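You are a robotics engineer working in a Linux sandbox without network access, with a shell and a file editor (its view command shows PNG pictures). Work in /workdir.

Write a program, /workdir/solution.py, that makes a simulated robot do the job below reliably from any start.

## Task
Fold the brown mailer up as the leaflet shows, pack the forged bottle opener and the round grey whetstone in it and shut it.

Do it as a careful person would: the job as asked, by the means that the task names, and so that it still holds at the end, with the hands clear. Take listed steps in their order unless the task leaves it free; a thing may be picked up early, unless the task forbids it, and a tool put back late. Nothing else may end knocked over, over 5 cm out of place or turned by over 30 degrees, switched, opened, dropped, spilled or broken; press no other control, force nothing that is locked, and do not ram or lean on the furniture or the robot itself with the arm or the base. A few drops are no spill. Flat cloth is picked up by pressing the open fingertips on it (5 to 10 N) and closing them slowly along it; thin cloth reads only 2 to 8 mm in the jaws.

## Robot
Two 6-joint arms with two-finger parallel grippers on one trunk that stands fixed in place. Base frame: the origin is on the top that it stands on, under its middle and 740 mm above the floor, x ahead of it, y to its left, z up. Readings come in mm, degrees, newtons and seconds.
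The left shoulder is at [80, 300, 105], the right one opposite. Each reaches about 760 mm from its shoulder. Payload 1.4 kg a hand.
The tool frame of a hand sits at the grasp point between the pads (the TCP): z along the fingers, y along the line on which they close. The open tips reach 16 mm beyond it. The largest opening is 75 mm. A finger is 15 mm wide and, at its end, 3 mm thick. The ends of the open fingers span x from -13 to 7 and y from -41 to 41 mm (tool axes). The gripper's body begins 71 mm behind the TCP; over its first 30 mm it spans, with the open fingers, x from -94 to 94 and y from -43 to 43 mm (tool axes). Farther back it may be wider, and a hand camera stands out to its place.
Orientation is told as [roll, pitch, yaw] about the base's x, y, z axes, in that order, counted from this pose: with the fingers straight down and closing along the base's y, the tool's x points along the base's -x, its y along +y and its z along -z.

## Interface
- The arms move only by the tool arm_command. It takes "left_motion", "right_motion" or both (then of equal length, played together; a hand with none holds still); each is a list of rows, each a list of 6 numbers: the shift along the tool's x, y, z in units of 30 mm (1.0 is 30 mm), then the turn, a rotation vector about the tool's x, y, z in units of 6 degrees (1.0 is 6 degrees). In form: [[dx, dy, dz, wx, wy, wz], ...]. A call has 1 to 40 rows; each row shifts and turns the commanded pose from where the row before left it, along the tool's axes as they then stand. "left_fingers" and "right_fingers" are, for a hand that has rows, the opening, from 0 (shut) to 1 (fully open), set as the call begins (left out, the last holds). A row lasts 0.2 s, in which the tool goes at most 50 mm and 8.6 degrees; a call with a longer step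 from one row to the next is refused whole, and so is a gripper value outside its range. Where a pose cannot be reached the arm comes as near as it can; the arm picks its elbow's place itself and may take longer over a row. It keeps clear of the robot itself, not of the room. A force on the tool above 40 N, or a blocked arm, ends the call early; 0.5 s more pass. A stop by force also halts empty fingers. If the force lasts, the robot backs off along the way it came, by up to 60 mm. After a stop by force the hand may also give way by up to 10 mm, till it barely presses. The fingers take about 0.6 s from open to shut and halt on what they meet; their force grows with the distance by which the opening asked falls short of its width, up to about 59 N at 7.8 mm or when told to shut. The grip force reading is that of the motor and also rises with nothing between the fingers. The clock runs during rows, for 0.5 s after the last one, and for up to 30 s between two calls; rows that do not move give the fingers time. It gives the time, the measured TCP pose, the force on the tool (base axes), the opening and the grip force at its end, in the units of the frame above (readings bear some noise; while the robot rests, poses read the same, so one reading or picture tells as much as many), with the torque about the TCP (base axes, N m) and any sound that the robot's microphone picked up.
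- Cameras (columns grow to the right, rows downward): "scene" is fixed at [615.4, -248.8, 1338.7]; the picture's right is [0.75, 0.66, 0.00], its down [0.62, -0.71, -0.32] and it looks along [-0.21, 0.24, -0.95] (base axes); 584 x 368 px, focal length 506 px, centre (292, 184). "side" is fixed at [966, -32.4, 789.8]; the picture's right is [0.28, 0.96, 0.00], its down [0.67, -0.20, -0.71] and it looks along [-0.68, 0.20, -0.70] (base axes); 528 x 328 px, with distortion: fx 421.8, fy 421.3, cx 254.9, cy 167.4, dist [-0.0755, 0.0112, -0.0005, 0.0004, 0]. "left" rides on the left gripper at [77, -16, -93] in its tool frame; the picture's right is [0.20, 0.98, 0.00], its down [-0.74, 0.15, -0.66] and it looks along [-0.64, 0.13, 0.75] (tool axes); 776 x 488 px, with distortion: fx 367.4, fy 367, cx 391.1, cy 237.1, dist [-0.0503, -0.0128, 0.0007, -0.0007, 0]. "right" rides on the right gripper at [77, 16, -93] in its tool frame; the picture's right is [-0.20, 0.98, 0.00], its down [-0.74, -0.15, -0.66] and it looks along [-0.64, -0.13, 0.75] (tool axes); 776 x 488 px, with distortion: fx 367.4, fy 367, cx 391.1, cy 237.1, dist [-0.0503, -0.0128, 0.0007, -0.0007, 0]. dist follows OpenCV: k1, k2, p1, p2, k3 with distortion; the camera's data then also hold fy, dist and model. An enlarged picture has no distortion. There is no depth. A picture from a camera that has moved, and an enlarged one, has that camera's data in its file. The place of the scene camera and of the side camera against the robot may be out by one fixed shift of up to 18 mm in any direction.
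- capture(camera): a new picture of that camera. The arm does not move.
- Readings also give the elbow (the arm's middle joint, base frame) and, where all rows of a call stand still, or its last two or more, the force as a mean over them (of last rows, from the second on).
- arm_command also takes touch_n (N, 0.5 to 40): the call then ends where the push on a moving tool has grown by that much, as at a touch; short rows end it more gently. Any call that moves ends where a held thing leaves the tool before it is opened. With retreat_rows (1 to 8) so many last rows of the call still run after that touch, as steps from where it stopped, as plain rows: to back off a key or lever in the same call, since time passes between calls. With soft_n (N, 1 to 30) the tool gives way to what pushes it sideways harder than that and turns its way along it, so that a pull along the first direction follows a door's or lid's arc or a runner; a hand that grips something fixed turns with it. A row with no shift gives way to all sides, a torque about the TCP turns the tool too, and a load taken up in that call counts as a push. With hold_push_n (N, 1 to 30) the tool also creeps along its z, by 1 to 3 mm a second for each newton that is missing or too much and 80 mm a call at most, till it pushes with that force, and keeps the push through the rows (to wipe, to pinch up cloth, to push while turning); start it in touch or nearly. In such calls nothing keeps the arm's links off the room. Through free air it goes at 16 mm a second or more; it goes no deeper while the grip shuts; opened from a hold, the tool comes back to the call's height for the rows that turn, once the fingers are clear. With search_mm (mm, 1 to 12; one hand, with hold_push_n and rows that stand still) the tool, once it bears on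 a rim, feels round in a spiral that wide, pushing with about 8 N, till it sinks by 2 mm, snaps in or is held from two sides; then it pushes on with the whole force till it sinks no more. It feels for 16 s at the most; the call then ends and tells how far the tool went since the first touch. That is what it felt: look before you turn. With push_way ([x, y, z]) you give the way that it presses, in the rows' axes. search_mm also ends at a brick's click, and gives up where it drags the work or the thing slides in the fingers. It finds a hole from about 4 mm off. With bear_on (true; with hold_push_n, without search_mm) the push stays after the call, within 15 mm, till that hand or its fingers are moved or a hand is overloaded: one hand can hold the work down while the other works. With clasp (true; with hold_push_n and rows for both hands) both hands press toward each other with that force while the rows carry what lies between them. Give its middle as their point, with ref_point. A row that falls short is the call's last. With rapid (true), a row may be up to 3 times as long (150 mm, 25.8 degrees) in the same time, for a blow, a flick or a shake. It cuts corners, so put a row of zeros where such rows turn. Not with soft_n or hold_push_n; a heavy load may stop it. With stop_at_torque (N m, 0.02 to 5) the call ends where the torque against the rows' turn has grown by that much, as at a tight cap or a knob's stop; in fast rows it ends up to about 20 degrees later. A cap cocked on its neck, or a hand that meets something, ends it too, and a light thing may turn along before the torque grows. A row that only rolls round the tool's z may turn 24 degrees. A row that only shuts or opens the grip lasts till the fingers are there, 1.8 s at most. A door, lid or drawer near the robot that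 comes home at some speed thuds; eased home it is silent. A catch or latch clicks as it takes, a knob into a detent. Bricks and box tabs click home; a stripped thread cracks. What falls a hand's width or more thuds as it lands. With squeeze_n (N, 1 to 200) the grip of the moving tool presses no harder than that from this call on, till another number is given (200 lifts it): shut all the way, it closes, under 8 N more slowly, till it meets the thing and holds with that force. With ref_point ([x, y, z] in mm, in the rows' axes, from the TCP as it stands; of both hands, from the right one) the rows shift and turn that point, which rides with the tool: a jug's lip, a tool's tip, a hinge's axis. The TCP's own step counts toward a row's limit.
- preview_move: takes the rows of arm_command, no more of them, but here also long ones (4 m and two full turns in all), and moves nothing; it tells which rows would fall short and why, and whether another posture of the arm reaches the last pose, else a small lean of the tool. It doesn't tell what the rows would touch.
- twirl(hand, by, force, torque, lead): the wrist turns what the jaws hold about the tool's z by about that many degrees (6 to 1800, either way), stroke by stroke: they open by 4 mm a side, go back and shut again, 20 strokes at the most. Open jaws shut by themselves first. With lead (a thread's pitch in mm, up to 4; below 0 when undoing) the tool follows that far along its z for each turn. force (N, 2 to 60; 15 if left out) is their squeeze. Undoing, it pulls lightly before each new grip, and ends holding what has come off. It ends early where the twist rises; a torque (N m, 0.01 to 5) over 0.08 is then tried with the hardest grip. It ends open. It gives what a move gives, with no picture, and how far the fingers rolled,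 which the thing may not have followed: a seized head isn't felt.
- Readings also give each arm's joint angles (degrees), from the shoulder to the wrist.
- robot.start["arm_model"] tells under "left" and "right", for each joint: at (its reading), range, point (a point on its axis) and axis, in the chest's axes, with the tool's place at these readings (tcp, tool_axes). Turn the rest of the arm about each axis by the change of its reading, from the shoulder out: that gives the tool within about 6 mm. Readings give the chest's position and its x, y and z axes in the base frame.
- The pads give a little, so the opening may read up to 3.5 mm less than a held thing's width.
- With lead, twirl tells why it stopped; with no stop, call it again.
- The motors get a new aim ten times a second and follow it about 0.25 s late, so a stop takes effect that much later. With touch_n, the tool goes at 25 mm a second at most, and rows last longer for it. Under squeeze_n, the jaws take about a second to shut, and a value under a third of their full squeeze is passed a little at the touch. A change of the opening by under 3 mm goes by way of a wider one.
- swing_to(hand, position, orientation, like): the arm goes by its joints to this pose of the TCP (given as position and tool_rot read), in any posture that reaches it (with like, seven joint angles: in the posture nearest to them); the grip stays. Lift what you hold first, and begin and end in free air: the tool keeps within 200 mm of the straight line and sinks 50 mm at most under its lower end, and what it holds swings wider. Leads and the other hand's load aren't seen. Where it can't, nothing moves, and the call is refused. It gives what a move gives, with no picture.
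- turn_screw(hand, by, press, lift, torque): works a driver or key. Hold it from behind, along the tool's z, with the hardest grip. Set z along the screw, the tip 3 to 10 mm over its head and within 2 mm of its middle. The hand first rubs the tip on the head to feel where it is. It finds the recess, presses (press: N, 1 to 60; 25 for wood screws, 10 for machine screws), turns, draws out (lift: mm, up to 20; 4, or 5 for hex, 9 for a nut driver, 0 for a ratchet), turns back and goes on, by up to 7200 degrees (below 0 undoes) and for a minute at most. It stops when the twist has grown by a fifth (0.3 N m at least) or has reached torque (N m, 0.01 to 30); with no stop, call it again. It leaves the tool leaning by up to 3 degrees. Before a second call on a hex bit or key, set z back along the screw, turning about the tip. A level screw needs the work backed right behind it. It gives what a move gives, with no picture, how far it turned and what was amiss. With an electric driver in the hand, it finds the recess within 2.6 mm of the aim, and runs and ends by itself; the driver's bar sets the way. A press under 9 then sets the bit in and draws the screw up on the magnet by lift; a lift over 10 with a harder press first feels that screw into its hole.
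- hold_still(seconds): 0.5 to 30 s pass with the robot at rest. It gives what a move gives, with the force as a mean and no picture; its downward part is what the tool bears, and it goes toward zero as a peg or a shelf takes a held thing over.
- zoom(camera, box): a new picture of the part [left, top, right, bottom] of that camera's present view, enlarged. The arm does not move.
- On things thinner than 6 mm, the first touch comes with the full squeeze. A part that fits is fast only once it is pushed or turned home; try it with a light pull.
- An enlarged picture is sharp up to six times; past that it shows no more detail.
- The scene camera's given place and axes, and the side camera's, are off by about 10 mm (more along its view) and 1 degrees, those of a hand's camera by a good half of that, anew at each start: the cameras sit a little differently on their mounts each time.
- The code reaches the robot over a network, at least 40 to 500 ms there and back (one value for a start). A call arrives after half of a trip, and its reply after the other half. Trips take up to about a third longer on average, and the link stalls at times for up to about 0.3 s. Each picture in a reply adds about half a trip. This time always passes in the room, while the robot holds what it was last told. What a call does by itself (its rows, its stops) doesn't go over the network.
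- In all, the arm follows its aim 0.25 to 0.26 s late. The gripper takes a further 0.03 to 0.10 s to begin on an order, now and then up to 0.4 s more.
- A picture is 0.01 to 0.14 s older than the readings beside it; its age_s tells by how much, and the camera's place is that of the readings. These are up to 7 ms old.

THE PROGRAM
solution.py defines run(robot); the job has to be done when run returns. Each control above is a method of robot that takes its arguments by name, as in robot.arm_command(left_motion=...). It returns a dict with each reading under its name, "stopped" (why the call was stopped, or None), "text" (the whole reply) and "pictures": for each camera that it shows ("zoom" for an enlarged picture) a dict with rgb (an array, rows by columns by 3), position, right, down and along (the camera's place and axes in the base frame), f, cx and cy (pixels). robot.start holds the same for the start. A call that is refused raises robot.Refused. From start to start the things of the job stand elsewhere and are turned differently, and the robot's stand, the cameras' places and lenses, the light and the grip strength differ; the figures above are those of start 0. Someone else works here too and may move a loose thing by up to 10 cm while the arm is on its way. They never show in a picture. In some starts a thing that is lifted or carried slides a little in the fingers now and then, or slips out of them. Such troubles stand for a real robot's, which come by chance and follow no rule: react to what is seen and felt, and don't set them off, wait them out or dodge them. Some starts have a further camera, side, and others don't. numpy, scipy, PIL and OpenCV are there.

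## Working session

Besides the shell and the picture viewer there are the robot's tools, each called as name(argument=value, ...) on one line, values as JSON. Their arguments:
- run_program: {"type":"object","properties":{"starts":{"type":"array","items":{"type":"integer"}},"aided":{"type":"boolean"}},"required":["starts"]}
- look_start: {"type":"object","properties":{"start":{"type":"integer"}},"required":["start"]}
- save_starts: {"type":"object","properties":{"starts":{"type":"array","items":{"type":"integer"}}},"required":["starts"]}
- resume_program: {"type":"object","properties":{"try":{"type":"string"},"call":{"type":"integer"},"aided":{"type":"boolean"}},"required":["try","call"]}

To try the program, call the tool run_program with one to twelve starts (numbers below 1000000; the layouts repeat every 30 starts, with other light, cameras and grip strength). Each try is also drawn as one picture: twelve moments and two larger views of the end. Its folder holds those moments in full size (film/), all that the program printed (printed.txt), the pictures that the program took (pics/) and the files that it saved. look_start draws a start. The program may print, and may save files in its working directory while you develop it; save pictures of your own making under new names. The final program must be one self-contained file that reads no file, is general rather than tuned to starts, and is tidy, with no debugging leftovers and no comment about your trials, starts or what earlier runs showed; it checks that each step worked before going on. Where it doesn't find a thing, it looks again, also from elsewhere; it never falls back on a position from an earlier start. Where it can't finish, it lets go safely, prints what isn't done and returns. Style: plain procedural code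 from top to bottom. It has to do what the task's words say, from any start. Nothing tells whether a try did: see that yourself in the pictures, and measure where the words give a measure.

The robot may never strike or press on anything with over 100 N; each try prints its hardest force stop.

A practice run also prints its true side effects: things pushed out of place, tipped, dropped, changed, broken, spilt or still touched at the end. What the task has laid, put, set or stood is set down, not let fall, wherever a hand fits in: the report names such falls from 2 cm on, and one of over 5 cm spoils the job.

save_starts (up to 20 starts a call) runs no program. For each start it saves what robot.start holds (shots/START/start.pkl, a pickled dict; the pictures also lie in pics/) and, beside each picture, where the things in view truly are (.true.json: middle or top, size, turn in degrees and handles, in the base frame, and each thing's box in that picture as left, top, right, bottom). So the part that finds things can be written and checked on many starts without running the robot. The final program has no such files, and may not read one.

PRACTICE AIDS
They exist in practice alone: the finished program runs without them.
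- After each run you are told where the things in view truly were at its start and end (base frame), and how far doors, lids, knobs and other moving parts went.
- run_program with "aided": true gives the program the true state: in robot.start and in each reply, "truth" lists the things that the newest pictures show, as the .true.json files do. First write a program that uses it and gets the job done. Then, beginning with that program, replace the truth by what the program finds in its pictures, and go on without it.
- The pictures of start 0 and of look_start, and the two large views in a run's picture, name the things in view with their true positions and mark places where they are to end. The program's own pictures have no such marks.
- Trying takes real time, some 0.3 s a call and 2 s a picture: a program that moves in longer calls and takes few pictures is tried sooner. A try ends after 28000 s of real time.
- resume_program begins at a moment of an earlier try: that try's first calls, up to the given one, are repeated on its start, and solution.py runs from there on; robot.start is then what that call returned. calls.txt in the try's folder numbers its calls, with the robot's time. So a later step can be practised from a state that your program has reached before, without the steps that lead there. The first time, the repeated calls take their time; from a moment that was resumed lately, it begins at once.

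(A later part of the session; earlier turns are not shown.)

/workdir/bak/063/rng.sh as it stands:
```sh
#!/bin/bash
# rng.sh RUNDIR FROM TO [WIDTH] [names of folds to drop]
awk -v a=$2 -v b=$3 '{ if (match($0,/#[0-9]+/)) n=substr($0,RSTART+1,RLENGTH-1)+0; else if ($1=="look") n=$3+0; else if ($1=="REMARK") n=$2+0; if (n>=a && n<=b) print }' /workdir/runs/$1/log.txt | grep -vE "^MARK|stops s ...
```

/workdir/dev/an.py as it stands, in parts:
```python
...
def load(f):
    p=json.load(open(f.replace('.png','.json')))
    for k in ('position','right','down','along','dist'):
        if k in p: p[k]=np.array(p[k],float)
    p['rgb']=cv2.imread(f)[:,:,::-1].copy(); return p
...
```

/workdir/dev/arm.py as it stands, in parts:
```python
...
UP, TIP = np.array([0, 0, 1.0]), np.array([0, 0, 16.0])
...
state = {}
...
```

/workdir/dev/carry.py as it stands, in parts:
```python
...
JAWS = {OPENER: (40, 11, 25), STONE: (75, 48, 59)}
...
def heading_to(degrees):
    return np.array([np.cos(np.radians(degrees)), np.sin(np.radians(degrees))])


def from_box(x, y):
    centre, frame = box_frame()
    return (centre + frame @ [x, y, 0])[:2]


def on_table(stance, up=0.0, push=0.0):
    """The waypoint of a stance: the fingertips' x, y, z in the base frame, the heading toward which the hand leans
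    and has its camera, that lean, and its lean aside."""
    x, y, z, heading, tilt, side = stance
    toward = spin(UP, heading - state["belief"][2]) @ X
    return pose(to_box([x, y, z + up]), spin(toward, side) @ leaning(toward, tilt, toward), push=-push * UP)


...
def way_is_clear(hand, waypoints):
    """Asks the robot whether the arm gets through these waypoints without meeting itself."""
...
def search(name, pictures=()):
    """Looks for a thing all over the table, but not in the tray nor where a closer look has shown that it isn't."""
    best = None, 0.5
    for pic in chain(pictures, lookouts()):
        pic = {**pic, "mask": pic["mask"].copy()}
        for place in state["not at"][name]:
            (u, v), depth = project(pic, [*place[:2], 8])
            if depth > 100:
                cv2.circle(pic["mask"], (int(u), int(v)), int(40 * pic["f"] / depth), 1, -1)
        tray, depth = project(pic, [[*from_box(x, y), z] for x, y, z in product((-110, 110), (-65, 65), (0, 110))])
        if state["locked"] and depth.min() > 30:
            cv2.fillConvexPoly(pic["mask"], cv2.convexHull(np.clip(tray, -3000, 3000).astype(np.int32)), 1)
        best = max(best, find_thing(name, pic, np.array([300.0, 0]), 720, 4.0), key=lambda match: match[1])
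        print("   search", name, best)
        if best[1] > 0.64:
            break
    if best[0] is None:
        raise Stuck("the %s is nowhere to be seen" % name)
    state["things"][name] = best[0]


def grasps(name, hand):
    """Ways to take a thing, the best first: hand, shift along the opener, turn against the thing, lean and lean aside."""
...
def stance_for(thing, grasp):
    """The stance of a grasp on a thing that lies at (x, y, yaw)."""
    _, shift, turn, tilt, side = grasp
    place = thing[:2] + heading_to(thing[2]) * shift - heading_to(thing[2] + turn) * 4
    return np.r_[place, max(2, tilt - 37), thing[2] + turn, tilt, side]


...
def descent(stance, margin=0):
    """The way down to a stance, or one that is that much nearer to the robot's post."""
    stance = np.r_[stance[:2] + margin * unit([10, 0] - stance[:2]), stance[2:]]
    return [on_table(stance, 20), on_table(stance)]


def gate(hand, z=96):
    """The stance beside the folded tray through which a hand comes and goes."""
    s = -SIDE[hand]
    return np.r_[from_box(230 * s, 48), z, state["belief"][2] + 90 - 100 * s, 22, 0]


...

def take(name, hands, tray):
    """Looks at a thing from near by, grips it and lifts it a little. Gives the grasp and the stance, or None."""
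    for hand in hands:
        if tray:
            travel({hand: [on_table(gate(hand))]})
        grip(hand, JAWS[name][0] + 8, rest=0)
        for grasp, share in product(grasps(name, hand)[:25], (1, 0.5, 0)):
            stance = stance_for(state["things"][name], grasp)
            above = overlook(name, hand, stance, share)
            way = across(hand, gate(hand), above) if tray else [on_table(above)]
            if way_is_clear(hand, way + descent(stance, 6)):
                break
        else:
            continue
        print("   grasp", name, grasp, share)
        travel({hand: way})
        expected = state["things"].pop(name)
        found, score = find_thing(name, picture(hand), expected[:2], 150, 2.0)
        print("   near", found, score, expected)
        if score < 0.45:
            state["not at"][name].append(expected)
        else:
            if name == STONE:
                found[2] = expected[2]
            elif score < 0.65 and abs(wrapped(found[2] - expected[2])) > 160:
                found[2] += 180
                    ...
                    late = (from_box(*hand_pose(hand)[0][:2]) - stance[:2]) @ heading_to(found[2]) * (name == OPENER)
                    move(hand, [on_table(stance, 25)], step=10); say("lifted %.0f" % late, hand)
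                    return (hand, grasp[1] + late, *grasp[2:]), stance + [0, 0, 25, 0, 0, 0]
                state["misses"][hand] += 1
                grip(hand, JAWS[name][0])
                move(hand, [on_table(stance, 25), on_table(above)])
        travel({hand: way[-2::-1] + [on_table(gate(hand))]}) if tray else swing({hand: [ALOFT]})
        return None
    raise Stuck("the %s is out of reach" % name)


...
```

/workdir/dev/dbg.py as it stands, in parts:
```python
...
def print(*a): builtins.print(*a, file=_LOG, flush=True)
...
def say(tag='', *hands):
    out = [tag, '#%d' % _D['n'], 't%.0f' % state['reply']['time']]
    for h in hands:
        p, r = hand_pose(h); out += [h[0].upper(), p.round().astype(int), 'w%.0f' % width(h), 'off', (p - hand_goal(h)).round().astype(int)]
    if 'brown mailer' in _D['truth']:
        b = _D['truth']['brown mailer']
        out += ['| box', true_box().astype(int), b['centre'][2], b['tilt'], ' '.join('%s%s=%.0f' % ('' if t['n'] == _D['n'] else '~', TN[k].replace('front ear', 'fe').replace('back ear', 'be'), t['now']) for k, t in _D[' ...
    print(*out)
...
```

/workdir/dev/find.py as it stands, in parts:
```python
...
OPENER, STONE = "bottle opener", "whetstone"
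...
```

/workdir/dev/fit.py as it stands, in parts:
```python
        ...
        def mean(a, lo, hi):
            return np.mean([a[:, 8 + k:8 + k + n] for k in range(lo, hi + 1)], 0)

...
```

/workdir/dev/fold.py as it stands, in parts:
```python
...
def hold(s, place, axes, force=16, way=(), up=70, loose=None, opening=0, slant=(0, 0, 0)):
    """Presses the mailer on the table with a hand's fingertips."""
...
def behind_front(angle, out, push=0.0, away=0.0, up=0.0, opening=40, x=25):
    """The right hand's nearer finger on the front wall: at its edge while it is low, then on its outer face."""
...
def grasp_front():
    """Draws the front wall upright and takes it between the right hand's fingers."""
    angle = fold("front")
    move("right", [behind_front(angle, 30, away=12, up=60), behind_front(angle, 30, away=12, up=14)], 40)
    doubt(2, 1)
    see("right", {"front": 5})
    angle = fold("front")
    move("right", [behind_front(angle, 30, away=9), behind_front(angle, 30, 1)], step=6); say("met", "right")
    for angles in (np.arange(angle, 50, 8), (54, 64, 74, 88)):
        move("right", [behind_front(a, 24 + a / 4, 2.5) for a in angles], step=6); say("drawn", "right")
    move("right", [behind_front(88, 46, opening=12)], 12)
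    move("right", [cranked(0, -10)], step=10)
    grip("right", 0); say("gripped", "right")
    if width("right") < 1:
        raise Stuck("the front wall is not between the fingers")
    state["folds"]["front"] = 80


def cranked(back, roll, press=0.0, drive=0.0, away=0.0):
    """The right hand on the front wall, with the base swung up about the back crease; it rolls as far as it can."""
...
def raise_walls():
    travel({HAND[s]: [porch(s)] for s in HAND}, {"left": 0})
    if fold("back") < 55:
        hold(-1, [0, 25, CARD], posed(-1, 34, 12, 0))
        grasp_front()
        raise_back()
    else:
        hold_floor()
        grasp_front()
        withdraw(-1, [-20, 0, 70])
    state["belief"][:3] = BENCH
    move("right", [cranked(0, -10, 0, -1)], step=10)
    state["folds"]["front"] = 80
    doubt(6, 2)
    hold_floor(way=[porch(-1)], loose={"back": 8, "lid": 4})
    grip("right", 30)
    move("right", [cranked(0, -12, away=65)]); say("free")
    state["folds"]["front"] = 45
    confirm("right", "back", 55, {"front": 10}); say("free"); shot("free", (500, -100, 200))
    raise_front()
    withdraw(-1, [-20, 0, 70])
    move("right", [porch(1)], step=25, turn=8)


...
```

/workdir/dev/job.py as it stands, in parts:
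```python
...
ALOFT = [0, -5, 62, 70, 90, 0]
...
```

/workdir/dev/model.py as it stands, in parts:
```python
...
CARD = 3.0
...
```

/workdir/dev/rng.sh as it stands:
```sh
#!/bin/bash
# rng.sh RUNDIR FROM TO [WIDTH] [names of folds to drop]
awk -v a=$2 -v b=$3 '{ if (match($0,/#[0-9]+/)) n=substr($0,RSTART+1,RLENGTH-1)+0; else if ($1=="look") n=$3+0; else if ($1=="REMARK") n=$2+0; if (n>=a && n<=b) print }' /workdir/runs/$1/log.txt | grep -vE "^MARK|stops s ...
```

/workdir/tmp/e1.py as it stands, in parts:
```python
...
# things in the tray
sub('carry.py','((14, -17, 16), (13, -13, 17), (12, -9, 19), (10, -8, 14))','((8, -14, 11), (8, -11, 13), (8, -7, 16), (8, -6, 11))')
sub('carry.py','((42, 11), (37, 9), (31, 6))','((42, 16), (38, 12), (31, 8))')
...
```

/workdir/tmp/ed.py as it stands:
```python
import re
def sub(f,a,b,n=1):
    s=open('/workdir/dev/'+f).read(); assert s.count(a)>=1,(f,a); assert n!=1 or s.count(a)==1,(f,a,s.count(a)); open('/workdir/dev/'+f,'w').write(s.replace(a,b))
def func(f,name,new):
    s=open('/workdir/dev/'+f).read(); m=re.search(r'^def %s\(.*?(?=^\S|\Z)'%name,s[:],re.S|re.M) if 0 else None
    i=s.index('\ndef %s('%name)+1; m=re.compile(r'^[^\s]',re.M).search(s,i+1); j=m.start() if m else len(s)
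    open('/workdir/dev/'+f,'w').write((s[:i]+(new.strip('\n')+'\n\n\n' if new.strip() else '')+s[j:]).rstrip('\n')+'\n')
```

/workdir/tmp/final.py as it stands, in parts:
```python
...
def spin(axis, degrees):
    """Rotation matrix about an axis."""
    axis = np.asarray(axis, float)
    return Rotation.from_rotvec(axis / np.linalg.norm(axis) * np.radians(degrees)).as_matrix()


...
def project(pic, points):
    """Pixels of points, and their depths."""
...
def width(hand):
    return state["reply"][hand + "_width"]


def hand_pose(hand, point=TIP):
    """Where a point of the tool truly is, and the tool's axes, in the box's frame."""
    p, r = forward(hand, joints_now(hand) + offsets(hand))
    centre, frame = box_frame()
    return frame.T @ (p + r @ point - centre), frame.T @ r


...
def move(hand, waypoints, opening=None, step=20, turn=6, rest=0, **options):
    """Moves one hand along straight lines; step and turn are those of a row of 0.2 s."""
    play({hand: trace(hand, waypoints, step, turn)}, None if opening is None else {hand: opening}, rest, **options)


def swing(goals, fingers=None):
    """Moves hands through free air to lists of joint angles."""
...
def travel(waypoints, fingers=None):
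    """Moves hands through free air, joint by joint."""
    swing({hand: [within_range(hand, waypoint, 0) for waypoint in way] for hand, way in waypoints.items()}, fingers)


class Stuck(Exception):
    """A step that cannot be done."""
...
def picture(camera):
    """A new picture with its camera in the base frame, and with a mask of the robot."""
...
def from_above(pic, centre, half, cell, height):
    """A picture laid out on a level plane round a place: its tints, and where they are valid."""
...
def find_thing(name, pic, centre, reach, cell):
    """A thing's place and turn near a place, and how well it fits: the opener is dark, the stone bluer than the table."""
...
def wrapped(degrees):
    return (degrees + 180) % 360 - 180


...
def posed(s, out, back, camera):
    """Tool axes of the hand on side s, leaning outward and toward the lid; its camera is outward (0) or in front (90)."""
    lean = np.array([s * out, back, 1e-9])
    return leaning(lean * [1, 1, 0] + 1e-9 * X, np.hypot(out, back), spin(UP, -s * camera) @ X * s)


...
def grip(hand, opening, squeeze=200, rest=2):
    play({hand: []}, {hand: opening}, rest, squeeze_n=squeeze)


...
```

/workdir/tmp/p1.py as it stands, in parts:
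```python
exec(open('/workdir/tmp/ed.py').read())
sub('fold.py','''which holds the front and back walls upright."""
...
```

```bash
cd /workdir; dev/rng.sh 069_start94 241 260 200 "fe|be"| head -14; for r in 068_start99 068_start107; do n=$(grep -m1 "MARK pressed+" runs/$r/log.txt | cut -d' ' -f3); dev/rng.sh $r $n $((n+11)) 150 "fe|be"; done
```

```text
roll #241 R [96 -4 48] w8 off [2 0 3] | [265 43 -85] front=86 inner+=120 top+=60 outer+=90
back #242 R [95 -7 46] w10 off [-1 -3 -2] | [264 43 -86] front=86 inner+=109 top+=71 outer+=90
back #243 R [95 -8 45] w12 off [0 -4 -3] | [264 43 -86] front=86 inner+=102 top+=78 outer+=90
 REMARK 244 ['heard: click, click']
back #244 R [96 -8 45] w13 off [0 -4 -4] | [264 43 -86] front=86 inner+=100 top+=80 outer+=90
opened #245 R [97 -4 48] w26 off [1 0 0] | [264 43 -86] front=86 inner+=100 top+=80 outer+=90
home #248 R [93 -7 62] w0 off [-1 -2 0] | [264 43 -86] inner+=94 top+=86 outer+=90
home #251 R [90 -7 61] w0 off [-1 -2 -1] | [264 43 -86] inner+=86 top+=94 outer+=90
 look right 255 492 0.63 [259.2 41. -86.5] front=85(0) back=90(0)
side #255 | [264 42 -86] inner+=87 top+=93 outer+=90
pressed #184 L [-101 -2 48] w24 off [-6 -2 1] | [267 40 -88] outer+=88 top+=72 outer-=7 inner+=29 
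pinch #185 R [78 -2 52] w41 off [-8 2 5] | [267 40 -88] outer+=83 top+=83 outer-=7 inner+=29 
pinch #186 R [84 -1 48] w35 off [-4 4 4] | [267 40 -88] outer+=87 top+=91 outer-=7 inner+=31 
pinch #187 R [89 -2 45] w30 off [-2 3 2] | [267 40 -88] front=85 outer+=90 top+=95 outer-=7 inner+=41 
pinch #188 R [96 -4 44] w25 off [4 2 1] | [266 40 -88] front=85 outer+=90 top+=95 outer-=7 inner+=58 
shut #189 R [94 -3 49] w18 off [0 1 3] | [266 40 -88] 3.0 1 outer+=90 top+=86 outer-=7 inner+=78 
roll #190 R [96 -3 51] w10 off [2 1 5] | [266 41 -88] 3.0 1 outer+=90 top+=64 outer-=7 inner+=116 
roll #191 R [96 -4 49] w8 off [2 0 3] | [266 41 -89] outer+=90 top+=60 outer-=7 inner+=120 
back #192 R [95 -8 47] w11 off [-1 -4 -2] | [265 41 -89] outer+=90 top+=71 outer-=7 inner+=109 
back #193 R [95 -8 46] w12 off [-1 -4 -3] | [265 41 -89] outer+=90 top+=77 outer-=7 inner+=103 
 REMARK 194 ['heard: click, click']
back #194 R [95 -11 46] w13 off [-1 -7 -3] | [264 42 -90] outer+=90 top+=85 outer-=7 inner+=95 
opened #195 R [95 -3 53] w26 off [-1 1 4] | [264 42 -90] outer+=90 top+=84 outer-=7 inner+=95 
pressed #188 L [-96 -1 49] w24 off [-1 -1 2] | [249 40 -86] outer-=6 inner+=37 top+=68 outer+=88
pinch #189 R [79 0 53] w41 off [-7 3 6] | [249 40 -86] outer-=6 front=85 inner+=37 top+=79 outer+=84
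pinch #190 R [84 0 48] w35 off [-4 4 4] | [249 40 -86] outer-=6 front=85 inner+=37 top+=90 outer+=87
pinch #191 R [90 -1 45] w30 off [-1 4 2] | [249 40 -86] outer-=6 front=85 inner+=45 top+=96 outer+=90
pinch #192 R [95 -3 44] w27 off [4 2 1] | [248 40 -87] outer-=6 front=85 inner+=59 top+=96 outer+=90
shut #193 R [94 -2 54] w15 off [-1 1 8] | [248 41 -87] 6.0 3 outer-=5 front=85 inner+=102 top+=71 outer+=90
roll #194 R [95 -3 51] w10 off [1 1 6] | [248 41 -87] 4.0 1 outer-=5 front=85 inner+=119 top+=61 outer+=90
roll #195 R [95 -2 49] w9 off [0 1 3] | [248 41 -87] 2.0 1 outer-=5 front=85 inner+=120 top+=60 outer+=90
back #196 R [94 -7 45] w11 off [0 -4 -3] | [247 42 -88] outer-=5 front=85 inner+=109 top+=71 outer+=90
 REMARK 197 ['heard: click, click']
back #197 R [95 -8 44] w13 off [0 -6 -4] | [247 42 -88] outer-=5 front=85 inner+=101 top+=80 outer+=90
opened #198 R [95 -3 51] w26 off [1 -1 2] | [247 42 -88] outer-=5 front=85 inner+=101 top+=79 outer+=90
```

```bash
cd /workdir; dev/rng.sh 068_start97 1 60 170 | head -50; grep -n "passed its limit" runs/068_*/log.txt runs/065_*/log.txt | cut -c1-120
```

```text
 look left 7 531 0.82 [321.8 -7.8 31.3] 
 look right 12 609 0.88 [325.4 0.1 31.6] 
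 leaflet [310. 430. 24.] 0.7586176188361079 {'scene': array([10., 0., 0.]), 'side': array([10., -5., 0.])}
 search bottle opener (array([116., -168., 300.]), (0.7205304))
 search whetstone (array([532., 324., 0.]), (0.86672366))
DONE find the things #16 | [328 0 33] 
 grasp bottle opener ('left', -35, 180, 17, 0) 1
 near [218. -318. 110.] 0.36924633 [116. -168. 300.]
 search bottle opener (array([-120., -48., 205.]), (0.5081186))
 search bottle opener (array([268., 460., 10.]), (0.55002177))
 search bottle opener (array([268., 460., 10.]), (0.55002177))
 search bottle opener (array([268., 460., 10.]), (0.55002177))
 search bottle opener (array([268., 460., 10.]), (0.55002177))
 search bottle opener (array([268., 460., 10.]), (0.55002177))
 search bottle opener (array([268., 460., 10.]), (0.55002177))
 search bottle opener (array([268., 460., 10.]), (0.55002177))
 search bottle opener (array([268., 460., 10.]), (0.55002177))
 search bottle opener (array([268., 460., 10.]), (0.55002177))
 search bottle opener (array([268., 460., 10.]), (0.55002177))
 search bottle opener (array([268., 460., 10.]), (0.55002177))
runs/068_start115/log.txt:21:   REMARK 30 ['stopped in row 4 (left hand): the force on the tool passed its limit at 40 N
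runs/068_start115/log.txt:22:   REMARK 31 ['stopped in row 5 (left hand): the force on the tool passed its limit at 40 N
runs/068_start115/log.txt:23:Trouble: a move was stopped: stopped in row 5 (left hand): the force on the tool passed its
runs/068_start115/log.txt:58:   REMARK 101 ['stopped in row 17 (right hand): the force on the tool passed its limit at 4
runs/068_start119/log.txt:64:   REMARK 102 ['stopped in row 2 (left hand): the force on the tool passed its limit at 40 
runs/068_start96/log.txt:28:   REMARK 38 ['stopped in row 28 (left hand): the force on the tool passed its limit at 40 N
runs/068_start96/log.txt:37:   REMARK 61 ['stopped in row 5 (right hand): the force on the tool passed its limit at 40 N
runs/068_start96/log.txt:38:   REMARK 62 ['stopped in row 4 (right hand): the force on the tool passed its limit at 40 N
runs/068_start96/log.txt:39:Trouble: a move was stopped: stopped in row 4 (right hand): the force on the tool passed its
runs/068_start96/log.txt:45:   REMARK 79 ['stopped in row 7 (right hand): the force on the tool passed its limit at 40 N
runs/068_start97/log.txt:69:   REMARK 132 ['stopped in row 1 (left hand): the force on the tool passed its limit at 40 N
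runs/068_start97/log.txt:79:   REMARK 148 ['stopped in row 22 (right hand): the force on the tool passed its limit at 40
runs/065_start62/log.txt:85:   REMARK 151 ['stopped in row 2 (left hand): the force on the tool passed its limit at 40 N
runs/065_start69/log.txt:66:   REMARK 111 ['stopped in row 1 (left hand): the force on the tool passed its limit at 40 N
runs/065_start81/log.txt:108:   REMARK 284 ['stopped in row 2 (left hand): the force on the tool passed its limit at 40 
runs/065_start86/log.txt:67:   REMARK 106 ['stopped in row 2 (left hand): the force on the tool passed its limit at 40 N
```

```bash
cd /workdir; cat > tmp/f1.py <<'EOF'
import pickle,sys,numpy as np
np.set_printoptions(precision=1,suppress=True,linewidth=200)
for a in sys.argv[1:]:
    r,n=a.split(':'); n=int(n)
    L=pickle.load(open(f'/workdir/runs/{r}/log.pkl','rb'))
    print(r)
    for l in L:
        if n-7<=l[0]<=n+2 and l[1]=='arm_command':
            R=l[2]; print(' ',l[0],'L',np.array(R['left_position']),'F',np.array(R['left_contact_force']),'q',np.array(R['left_joint angles']),'| R F',np.array(R['right_contact_force']),R['right_width'],'STOP' if R['stopped'] else '')
EOF
python3 tmp/f1.py 068_start119:102 068_start97:132 065_start69:111 065_start86:106; dev/rng.sh 068_start97 122 136 170
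```

```text
068_start119
  95 L [263.7  19.9  20.2] F [-0.9  2.  21.4] q [ 42.3  12.6   0.  118.5  31.4  55.5 -41.3] | R F [ 0.1 -0.2  0.8] 39.9 
  97 L [263.7  19.9  20.2] F [-0.6  2.1 20.6] q [ 42.3  12.6   0.  118.5  31.4  55.5 -41.3] | R F [-0.7 -2.1 -0.6] 39.9 
  98 L [263.6  19.9  20.2] F [-0.6  1.2 21.4] q [ 42.3  12.6   0.  118.5  31.3  55.4 -41.3] | R F [-2.4  1.6 -1.6] 40.0 
  99 L [263.9  19.6  20.2] F [ 0.2  2.6 21.2] q [ 42.2  12.6   0.  118.5  31.2  55.4 -41.3] | R F [-4.4  3.8 -0.1] 40.1 
  100 L [264.1  19.5  20.2] F [-0.6  1.3 20.9] q [ 42.2  12.6   0.  118.5  31.2  55.4 -41.3] | R F [-1.1  0.4  0.3] 12.5 
  101 L [264.1  19.5  20.2] F [-0.9  1.7 21.1] q [ 42.2  12.6   0.  118.5  31.2  55.4 -41.3] | R F [-2.4  1.4  0.9] 12.5 
  102 L [260.6  16.7  24.8] F [-0.6  0.  -0.4] q [ 42.1  12.3   0.  118.4  31.3  53.7 -40.8] | R F [0.1 1.3 1.3] 2.6 STOP
  103 L [262.2  19.9  19.9] F [-0.8  2.9 23.2] q [ 42.7  12.1   0.  118.9  31.   56.1 -41.1] | R F [-1.7  0.5  1.8] 2.6 
  104 L [284.4  41.3  48.3] F [-0.5 -1.5 -1.4] q [ 37.8  10.    0.  114.   40.3  55.9 -46.8] | R F [-1.6 -0.6  0.5] 2.6 
068_start97
  126 L [256.5  11.1  17. ] F [-0.9  2.6 22.1] q [ 45.8  14.2   0.  116.   33.   59.7 -38.1] | R F [1.8 1.  0.9] 74.9 
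  127 L [256.5  11.1  16.9] F [-1.1  2.  22.8] q [ 45.8  14.2   0.  116.   33.   59.6 -38.1] | R F [0.7 0.8 0.2] 40.2 
  129 L [256.4  11.1  16.9] F [-0.9  0.8 21.7] q [ 45.8  14.2   0.  116.   33.   59.6 -38.1] | R F [-2.5 -1.6 -0.7] 40.2 
  130 L [256.4  11.   16.9] F [-0.3  1.6 22.3] q [ 45.8  14.2   0.  116.1  33.   59.5 -38.1] | R F [-2.2  2.2 -0.7] 40.3 
  131 L [256.5  10.9  16.9] F [-0.4  3.1 22.5] q [ 45.7  14.2   0.  116.1  32.9  59.5 -38.1] | R F [-3.9  3.9 -0.4] 40.4 
  132 L [255.7   7.   21.6] F [0.  0.6 1.5] q [ 45.5  13.9   0.  115.9  32.6  57.9 -37.7] | R F [-1.7 -0.8 -0.8] 12.3 STOP
  133 L [257.1   9.5  17.4] F [ 0.6  3.5 22.7] q [ 46.3  14.1   0.  116.   32.7  60.5 -37.9] | R F [0.1 0.3 0.7] 12.3 
  134 L [257.    9.6  17.3] F [ 0.8  2.4 21.9] q [ 46.3  14.1   0.  116.   32.7  60.5 -37.9] | R F [-1.7  0.5  1.8] 12.3 
065_start69
  104 L [265.6   5.3  24.5] F [ 0.6  1.3 20.3] q [ 42.6  14.7   0.  115.6  31.6  52.7 -41.5] | R F [ 0.8 -0.7  2.3] 40.0 
  106 L [265.6   5.3  24.5] F [ 0.7  0.8 20.5] q [ 42.6  14.7   0.  115.6  31.6  52.6 -41.5] | R F [-0.9 -2.2 -0.1] 39.7 
  107 L [265.5   5.3  24.5] F [-0.1  0.8 20.2] q [ 42.6  14.7   0.  115.6  31.5  52.6 -41.5] | R F [-1.7  2.  -0.5] 40.2 
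  108 L [265.6   5.2  24.5] F [ 0.6  1.4 20.2] q [ 42.6  14.7   0.  115.7  31.5  52.6 -41.6] | R F [-4.   3.5 -0.9] 40.4 
  109 L [265.7   5.2  24.5] F [ 0.8  0.8 19.6] q [ 42.6  14.7   0.  115.7  31.4  52.5 -41.6] | R F [-1.5  1.6  0. ] 12.4 
  110 L [265.7   5.2  24.5] F [ 0.4  0.6 19. ] q [ 42.6  14.7   0.  115.7  31.4  52.5 -41.6] | R F [-2.7  0.1  2.5] 12.4 
  111 L [262.5   3.   29.2] F [ 0.1 -0.4  0.4] q [ 42.5  14.3   0.  115.5  31.8  51.1 -41. ] | R F [-1.   0.5  2. ] 2.8 STOP
  112 L [263.    5.   24.2] F [-1.4  1.1 21.2] q [ 43.1  14.6   0.  115.7  31.8  53.2 -41. ] | R F [ 1.3  2.1 -4.7] 2.7 
  113 L [284.9  26.6  50.8] F [-0.2 -0.2 -1. ] q [ 38.3  13.2   0.  110.3  41.9  52.8 -47.2] | R F [0.3 0.5 0.1] 2.7 
065_start86
  99 L [264.2   9.7  20.4] F [-0.2  0.  20.4] q [ 44.   14.3   0.  115.9  32.2  56.8 -41. ] | R F [0.3 0.4 1.5] 39.8 
  101 L [264.1   9.6  20.4] F [ 0.7  0.2 19.6] q [ 44.   14.3   0.  116.   32.1  56.7 -41. ] | R F [-0.6 -1.9 -0.9] 39.8 
  102 L [264.1   9.6  20.4] F [-0.2  1.5 19.2] q [ 44.   14.3   0.  116.   32.1  56.7 -40.9] | R F [-3.3  2.  -1.4] 39.9 
  103 L [264.1   9.5  20.4] F [-0.2  1.3 20.4] q [ 44.   14.3   0.  116.   32.1  56.7 -40.9] | R F [-3.4  2.6 -0.1] 40.1 
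  104 L [264.1   9.4  20.4] F [ 0.9  1.3 20.4] q [ 44.   14.3   0.  116.   32.   56.6 -40.9] | R F [0.  0.6 0.7] 12.0 
  105 L [264.2   9.4  20.4] F [-0.7  1.7 20. ] q [ 44.   14.3   0.  116.   32.   56.6 -40.9] | R F [-2.6  0.6  1.5] 12.0 
  106 L [261.6   6.3  24.9] F [0.1 0.2 1.4] q [ 43.9  13.9   0.  115.9  32.1  55.1 -40.5] | R F [0.1 0.7 0.7] 2.5 STOP
  107 L [263.3   9.9  20. ] F [-0.9  1.5 21.1] q [ 44.1  14.2   0.  116.   32.3  56.8 -41.3] | R F [ 0.7  2.7 -4.3] 2.5 
  108 L [284.5  33.2  48.3] F [-0.5 -1.  -0.9] q [ 39.2  12.4   0.  110.8  42.6  56.4 -47.5] | R F [ 0.9  0.9 -2. ] 2.5 
 look right 122 349 0.68 [225. -0.1 -89.5] front=23(1)
prised #122 R [50 -60 42] w75 off [2 -1 -2] | [232 0 -90] front=23 
DONE lift the front wall #122 | [232 0 -90] front=23 
 look left 125 488 0.74 [227. 0.6 -90.1] 
 look right 128 362 0.45 [229.4 1.2 -89.5] front=23(1)
met #129 R [20 -84 12] w40 off [3 1 -3] | [232 0 -90] front=22 
drawn #130 R [19 -72 33] w40 off [3 0 -3] | [232 0 -90] front=44 
drawn #131 R [22 -43 53] w40 off [-3 -7 0] | [232 0 -89] front=78 
 REMARK 132 ['stopped in row 1 (left hand): the force on the tool passed its limit at 40 N (the readings are from after the stop); the commanded pose is now the measured 
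gripped #135 R [21 -45 40] w2 off [-4 13 7] | [251 -2 -89] front=75 
```

```bash
cd /workdir; dev/rng.sh 068_start115 1 45 150 | head -24;  dev/rng.sh 068_start115 96 106 150; echo; dev/rng.sh 068_start96 30 82 150
```

```text
 look right 7 446 0.73 [352.9 -459.2 65.6] 
 leaflet [520. -300. 312.] 0.9233101672785621 {'scene': array([25., 5., 0.]), 'side': array([10., -5., 0.])}
 search bottle opener (array([-4., -160., 240.]), (0.7929268))
 search whetstone (array([480., -660., 0.]), (0.70822054))
DONE find the things #11 | [344 -461 63] 
DONE set the bottle opener aside #11 | [344 -461 63] 
DONE set the whetstone aside #11 | [344 -461 63] 
 look right 14 453 0.95 [354.1 -458.7 65.7] 
 look right 20 444 0.83 [230.5 -72.5 35.1] 
slid #20 | [209 -71 33] 
 look right 23 441 0.71 [227.5 -70.8 33.6] 
 look right 29 434 0.69 [243.7 -41.5 35.2] 
slid #29 | [228 -41 34] 
 REMARK 30 ['stopped in row 4 (left hand): the force on the tool passed its limit at 40 N (the readings are from after the stop); the commanded pose i
 REMARK 31 ['stopped in row 5 (left hand): the force on the tool passed its limit at 40 N (the readings are from after the stop); the commanded pose i
Trouble: a move was stopped: stopped in row 5 (left hand): the force on the tool passed its limit at 40 N (the readings.
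RETRY #31 | [228 -41 34] 
 again scene [243.7 -41.5 32.2] 0.62293226
 look left 41 410 0.81 [223.3 -40.3 36.8] 
 look right 42 316 0.68 [229.7 -37.5 38. ] 
 landed -2.5 #98 R [46 -79 1] w75 off [1 -1 1] | [224 -1 -92] 
 pinched 70.4 #99 R [46 -78 1] w69 off [1 -2 1] | [223 -1 -92] 
 pinched 70.4 #100 R [48 -78 -2] w69 off [3 -2 -1] | [223 -1 -92] 
 REMARK 101 ['stopped in row 17 (right hand): the force on the tool passed its limit at 40 N (the readings are from after the stop); the commanded pos
 rolled 65.6 #102 R [41 -70 23] w54 off [-4 -7 -2] | [224 -1 -92] front=14
 look right 105 436 0.85 [221.9 6.8 -87.2] front=14(1)

DONE set the whetstone aside #32 | [234 378 -75] 
 look left 35 489 0.72 [231.7 380.7 284.3] 
 REMARK 38 ['stopped in row 28 (left hand): the force on the tool passed its limit at 40 N (the readings are from after the stop); the commanded pose 
 look left 42 FAILED
 look left 44 FAILED
Trouble: the mailer is not where it was expected.
RETRY #44 | [218 166 -86] 
 again scene [212.2 164.1 274.3] 0.4800993
 look left 54 440 0.72 [218.7 168. 272.7] 
 look left 60 482 0.89 [185.8 57.4 282.4] 
slid #60 | [184 56 -77] 
 REMARK 61 ['stopped in row 5 (right hand): the force on the tool passed its limit at 40 N (the readings are from after the stop); the commanded pose 
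 REMARK 62 ['stopped in row 4 (right hand): the force on the tool passed its limit at 40 N (the readings are from after the stop); the commanded pose 
Trouble: a move was stopped: stopped in row 4 (right hand): the force on the tool passed its limit at 40 N (the reading.
RETRY #62 | [184 56 -77] 
 again scene [185.8 62.4 282.4] 0.4256014
 look left 72 585 0.80 [184.8 55.3 282.6] 
 look left 78 548 0.79 [183.4 45.5 284. ] 
slid #78 | [181 46 -76] 
 REMARK 79 ['stopped in row 7 (right hand): the force on the tool passed its limit at 40 N (the readings are from after the stop); the commanded pose 
 look right 82 376 0.88 [178.1 46.4 283. ] 
```

```bash
cd /workdir; ls runs/068_start97/pics | head -30 | tr '\n' ' '; sed -n 15,30p runs/068_start97/calls.txt | tr '\n' ';'; cat > tmp/p2.py <<'EOF'
exec(open('/workdir/tmp/ed.py').read())
sub('fold.py','''    move("right", [behind_front(88, 46, opening=12)], 12)
    move("right", [cranked(0, -10)], step=10)
    grip("right", 0); say("gripped", "right")
''','''    for opening in (33, 26, 19, 12):
        move("right", [behind_front(88, 46, opening=opening)], opening)
    move("right", [cranked(0, -10)], step=10)
    for squeeze in (7, 200):
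        grip("right", 0, squeeze); say("gripped", "right")
''')
sub('fold.py','hold(-1, [0, 25, CARD], posed(-1, 34, 12, 0))','hold(-1, [0, 25, CARD], posed(-1, 34, 12, 0), 13)')
EOF
python3 tmp/p2.py; ls tmp/*.py | tr '\n' ' '
```

```text
000_left.json 000_left.png 000_right.json 000_right.png 000_scene.json 000_scene.png 000_side.json 000_side.png 001_scene.json 001_scene.png 002_side.json 002_side.png 007_left.json 007_left.png 008_left.json 008_left.png 013_right.json 013_right.png 014_right.json 014_right.png 018_scene.json 018_scene.png 019_side.json 019_side.png 030_left.json 030_left.png 032_scene.json 032_scene.png 033_side.json 033_side.png 15 21.1 s capture;16 21.3 s capture;17 23.5 s arm_command;18 23.8 s preview_move;19 23.9 s preview_move;20 24.0 s preview_move;21 24.1 s preview_move;22 24.3 s preview_move;23 24.4 s preview_move;24 24.5 s preview_move;25 28.9 s arm_command;26 29.0 s capture;27 33.8 s arm_command;28 34.0 s capture;29 34.2 s capture;30 35.4 s arm_command;tmp/a.py tmp/a1.py tmp/b.py tmp/c.py tmp/c1.py tmp/c2.py tmp/e1.py tmp/e2.py tmp/ed.py tmp/f1.py tmp/f2.py tmp/f3.py tmp/final.py tmp/g.py tmp/g1.py tmp/h1.py tmp/k.py tmp/lay.py tmp/mont.py tmp/o.py tmp/o1.py tmp/o2.py tmp/o3.py tmp/o4.py tmp/o5.py tmp/o6.py tmp/op.py tmp/p1.py tmp/p2.py tmp/pack_old.py tmp/piv.py tmp/q.py tmp/q2.py tmp/q3.py tmp/q4.py tmp/q5.py tmp/q6.py tmp/q7.py tmp/sol_resume.py tmp/things.py tmp/top.py tmp/tr.py tmp/v1.py tmp/v2.py tmp/v3.py tmp/v4.py tmp/v5.py tmp/v6.py tmp/w1.py 
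```

```bash
cd /workdir; cat > tmp/n1.py <<'EOF'
import sys,pickle,json,numpy as np,cv2
src=''.join(open(f'/workdir/dev/{p}.py').read() for p in 'model fit arm see find job fold carry pack main'.split())
exec(src)
def near_pic(run,n,hand):
    L=pickle.load(open(f'/workdir/runs/{run}/log.pkl','rb'))
    l=[x for x in L if x[0]==n][0]; state.update(l[3])
    k=sum(len(x[2].get('pictures',[])) for x in [] )
    return l
def load(run,f):
    j=json.load(open(f'/workdir/runs/{run}/pics/{f}.json')); p={k:(np.array(v) if isinstance(v,list) else v) for k,v in j.items()}
    p['rgb']=cv2.imread(f'/workdir/runs/{run}/pics/{f}.png')[:,:,::-1].copy(); return p
if __name__=='__main__':
    run,n,f,hand='068_start97',26,'030_left','left'
    near_pic(run,n,hand); raw=load(run,f)
    def call(name,**a): return {'pictures':{hand:raw}}
    pic=picture(hand)
    im=pic['rgb'][:,:,::-1].copy(); im[pic['mask']>0]//=2; im[...,2][pic['mask']>0]+=80
    colour,valid=from_above(pic,np.array([116,-168.]),235,1.0,8.5)
    top=np.clip(np.exp(colour[...,0]),0,255).astype(np.uint8); top=cv2.cvtColor(top,cv2.COLOR_GRAY2BGR); top[~valid,2]=160
    cv2.imwrite('/workdir/tmp/v.png',np.hstack([im,cv2.resize(top[::-1],(488,488))]))
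    print(find_thing(OPENER,pic,np.array([116,-168.]),150,2.0))
EOF
python3 tmp/n1.py
```

```text
(array([ 218., -318.,  110.]), np.float32(0.36924633))
```

View /workdir/tmp/v.png

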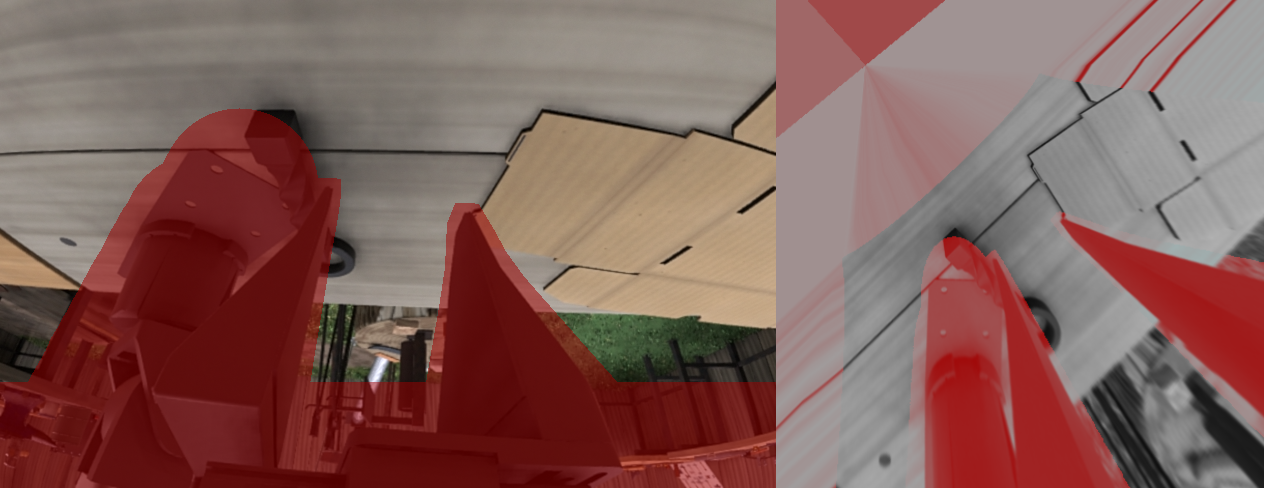

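```bash
cd /workdir; cat > tmp/p3.py <<'EOF'
exec(open('/workdir/tmp/ed.py').read())
sub('carry.py','''        tray, depth = project(pic, [[*from_box(x, y), z] for x, y, z in product((-110, 110), (-65, 65), (0, 110))])
        if state["locked"] and depth.min() > 30:
            cv2.fillConvexPoly(pic["mask"], cv2.convexHull(np.clip(tray, -3000, 3000).astype(np.int32)), 1)
''','''        for corners in [leaflet] + [tray] * bool(state["locked"]):
            outline, depth = project(pic, corners)
            if depth.min() > 30:
                cv2.fillConvexPoly(pic["mask"], cv2.convexHull(np.clip(outline, -3000, 3000).astype(np.int32)), 1)
''')
sub('carry.py','''but not in the tray nor where a closer look has shown that it isn't."""
    best = None, 0.5
''','''but not on the leaflet, in the tray or where a closer look has shown that it isn't."""
    best, (*middle, yaw) = (None, 0.5), state["leaflet"]
    leaflet = [[*middle, 0] + spin(UP, yaw) @ [x, *point] for x in (-205, 205) for point in ((5, 0), (110, 230), (185, 0))]
    tray = [[*from_box(x, y), z] for x, y, z in product((-110, 110), (-65, 65), (0, 110))]
''')
sub('carry.py','''def take(name, hands, tray):''','''def close_look(name, hand):
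    """Finds a thing under a hand's camera, and tells whether it lies about as expected. If it doesn't show, what
    the fingers hide is filled in from a second picture. A thing that is not found is forgotten."""
    expected, pic = state["things"].pop(name), picture(hand)
    found, score = find_thing(name, pic, expected[:2], 150, 2.0)
    if score < 0.55:
        grip(hand, 0)
        shut = picture(hand)
        grip(hand, 75)
        pic.update(rgb=np.where(pic["mask"][..., None], shut["rgb"], pic["rgb"]), mask=pic["mask"] & shut["mask"])
        found, score = find_thing(name, pic, expected[:2], 150, 2.0)
    if score < 0.45:
        found, score = find_thing(name, pic, expected[:2], 40, 2.0)
        score *= 1.4
    print("   near", found, score, expected)
    if score < 0.45:
        if from_above(pic, expected, 30, 3, 8)[1].mean() > 0.7:
            state["not at"][name].append(expected)
        else:
            state["misses"][hand] += 1
        return False
    if name == STONE:
        found[2] = expected[2]
    elif score < 0.65 and abs(wrapped(found[2] - expected[2])) > 160:
        found[2] += 180
    state["things"][name] = found
    return np.linalg.norm(found[:2] - expected[:2]) < 55 and abs(wrapped(found[2] - expected[2])) < 25


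def pick_up(name, grasp, above):
    """Grips a thing and lifts it a little. Gives the grasp as it came out and the hand's stance, or None."""
    hand, thing = grasp[0], state["things"][name]
    stance = stance_for(thing, grasp)
    if not way_is_clear(hand, descent(stance, 4)):
        return None
    move(hand, descent(stance)[:1], JAWS[name][0], step=10)
    move(hand, descent(stance)[1:], step=10)
    grip(hand, 0)
    if not JAWS[name][1] < width(hand) < JAWS[name][2]:
        state["misses"][hand] += 1
        grip(hand, JAWS[name][0])
        move(hand, [on_table(stance, 25), on_table(above)])
        return None
    state["carrying"] = name, hand
    late = (from_box(*hand_pose(hand)[0][:2]) - stance[:2]) @ heading_to(thing[2]) * (name == OPENER)
    move(hand, [on_table(stance, 25)], step=10); say("lifted %.0f" % late, hand)
    return (hand, grasp[1] + late, *grasp[2:]), stance + [0, 0, 25, 0, 0, 0]


def take(name, hands, tray):''')
s=open('/workdir/dev/carry.py').read()
i=s.index('''        expected = state["things"].pop(name)
        found, score = find_thing(name, picture(hand)'''); j=s.index('''    raise Stuck("the %s is out of reach" % name)''')
s=s[:i]+'''        taken = close_look(name, hand) and pick_up(name, grasp, above)
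        if not taken and tray:
            travel({hand: way[-2::-1] + [on_table(gate(hand))]})
        elif not taken:
            swing({hand: [ALOFT]})
        return taken
'''+s[j:]
open('/workdir/dev/carry.py','w').write(s)
sub('carry.py','''        grip(hand, JAWS[name][0] + 8, rest=0)
        for grasp, share in product(grasps(name, hand)[:25], (1, 0.5, 0)):''','''        grip(hand, 75, rest=0)
        ways = grasps(name, hand)[:25]
        first = 3 * state["misses"][hand] % max(len(ways), 1)
        for grasp, share in product(ways[first:] + ways[:first], (1, 0.5, 0)):''')
sub('carry.py','''Gives the grasp and the stance, or None."""
    for hand in hands''','''Gives the grasp and the stance, if it did."""
    for hand in hands''')
EOF
python3 tmp/p3.py; grep -n "wing-=\|Trouble" runs/068_start119/log.txt | grep -n "look\|Trouble" | cut -c1-200 | sed -E 's/ chg \[[^]]*\]//; s/ dq \[[^]]*\]//'; grep "look.*lid=" runs/068_start119/log.txt | tail -6 | sed -E 's/ chg \[[^]]*\]//; s/ dq \[[^]]*\]//'
```

```text
1:235:   look left 300 good 666 0.77 box [253.1   7.1 -89.2] back=87(1) lid=-2(1) wing-=-2(1)
4:241:   look left 311 good 630 0.75 box [248.8   0.5 -86.1] back=87(1) lid=-2(1) wing-=44(1)
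14:259:   look left 344 good 555 0.64 box [250.1   3.  -90. ] back=86(1) lid=-3(1) wing-=44(2)
18:263:   look left 357 good 554 0.62 box [250.4   3.  -90. ] lid=-5(1) wing-=42(1)
19:264:Trouble: the wing panel stands at only 42 degrees.
21:269:   look left 369 good 547 0.66 box [249.6   2.1 -90. ] front=94(1) back=86(0) wing-=42(1)
22:270:   look right 370 good 480 0.67 box [251.3   4.5 -89.8] front=92(1) back=87(0) wing-=61(5)
24:273:   look left 378 good 522 0.58 box [253.7   6.2 -89.8] back=87(1) lid=-5(1) wing-=61(3)
28:277:   look left 391 good 567 0.64 box [253.6   6.5 -89.7] lid=-5(1) wing-=93(1)
69:330:Trouble: the lid does not look shut.
   look right 458 good 302 0.66 box [233.5   5.3 -88.5] lid=84(0)
   look left 470 good 537 0.82 box [237.   -0.4 -88.4] front=91(0) back=90(1) lid=90(1) tuck=85(1)
   look right 471 good 319 0.71 box [236.2   0.3 -88.4] front=91(0) back=88(0) lid=91(1) tuck=84(1)
   look left 473 good 506 0.82 box [235.6   1.1 -88.2] back=90(0) lid=90(1) tuck=84(1)
   look left 482 good 444 0.80 box [236.9  -0.6 -88.3] lid=90(0)
   look right 483 good 364 0.73 box [236.2   2.3 -88.2] lid=90(0)
```

```bash
cd /workdir; python3 -c "
import cv2,numpy as np
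a=[cv2.imread('runs/068_start119/fit_%d.jpg'%n) for n in (357,391,458,457)]
a=[cv2.resize(x,(620,390)) for x in a]
cv2.imwrite('tmp/v.png',np.vstack([np.hstack(a[:2]),np.hstack(a[2:])]))"; dev/rng.sh 068_start119 344 358 200 "fe|be|outer|top|inner"
```

```text
 look left 344 555 0.64 [250.1 3. -90. ] back=86(1) lid=-3(1) wing-=44(2)
beside #344 L [-184 -12 147] w0 off [1 0 -3] | [259 12 -88] wing+=90 wing-=43 back=87 front=91
behind #345 L [-126 44 118] w0 off [0 0 -1] | [259 12 -88] wing-=43 back=87 front=91
dwelt #354 L [-57 53 116] w0 off [-4 3 -5] | [259 12 -88] lid=-3 wing-=157 front=91
 look left 357 554 0.62 [250.4 3. -90. ] lid=-5(1) wing-=42(1)
Trouble: the wing panel stands at only 42 degrees.
RETRY #357 | [259 12 -88] wing+=90 wing-=93 back=86 front=91
 RANGE left [-5.7 -20.5 102.9 89.5 51.2 -40.5]
 RANGE left [-5.7 -19.5 99.2 92.2 51.2 -40.5]
 again scene [255.4 13. -87. ] 0.7187134
```

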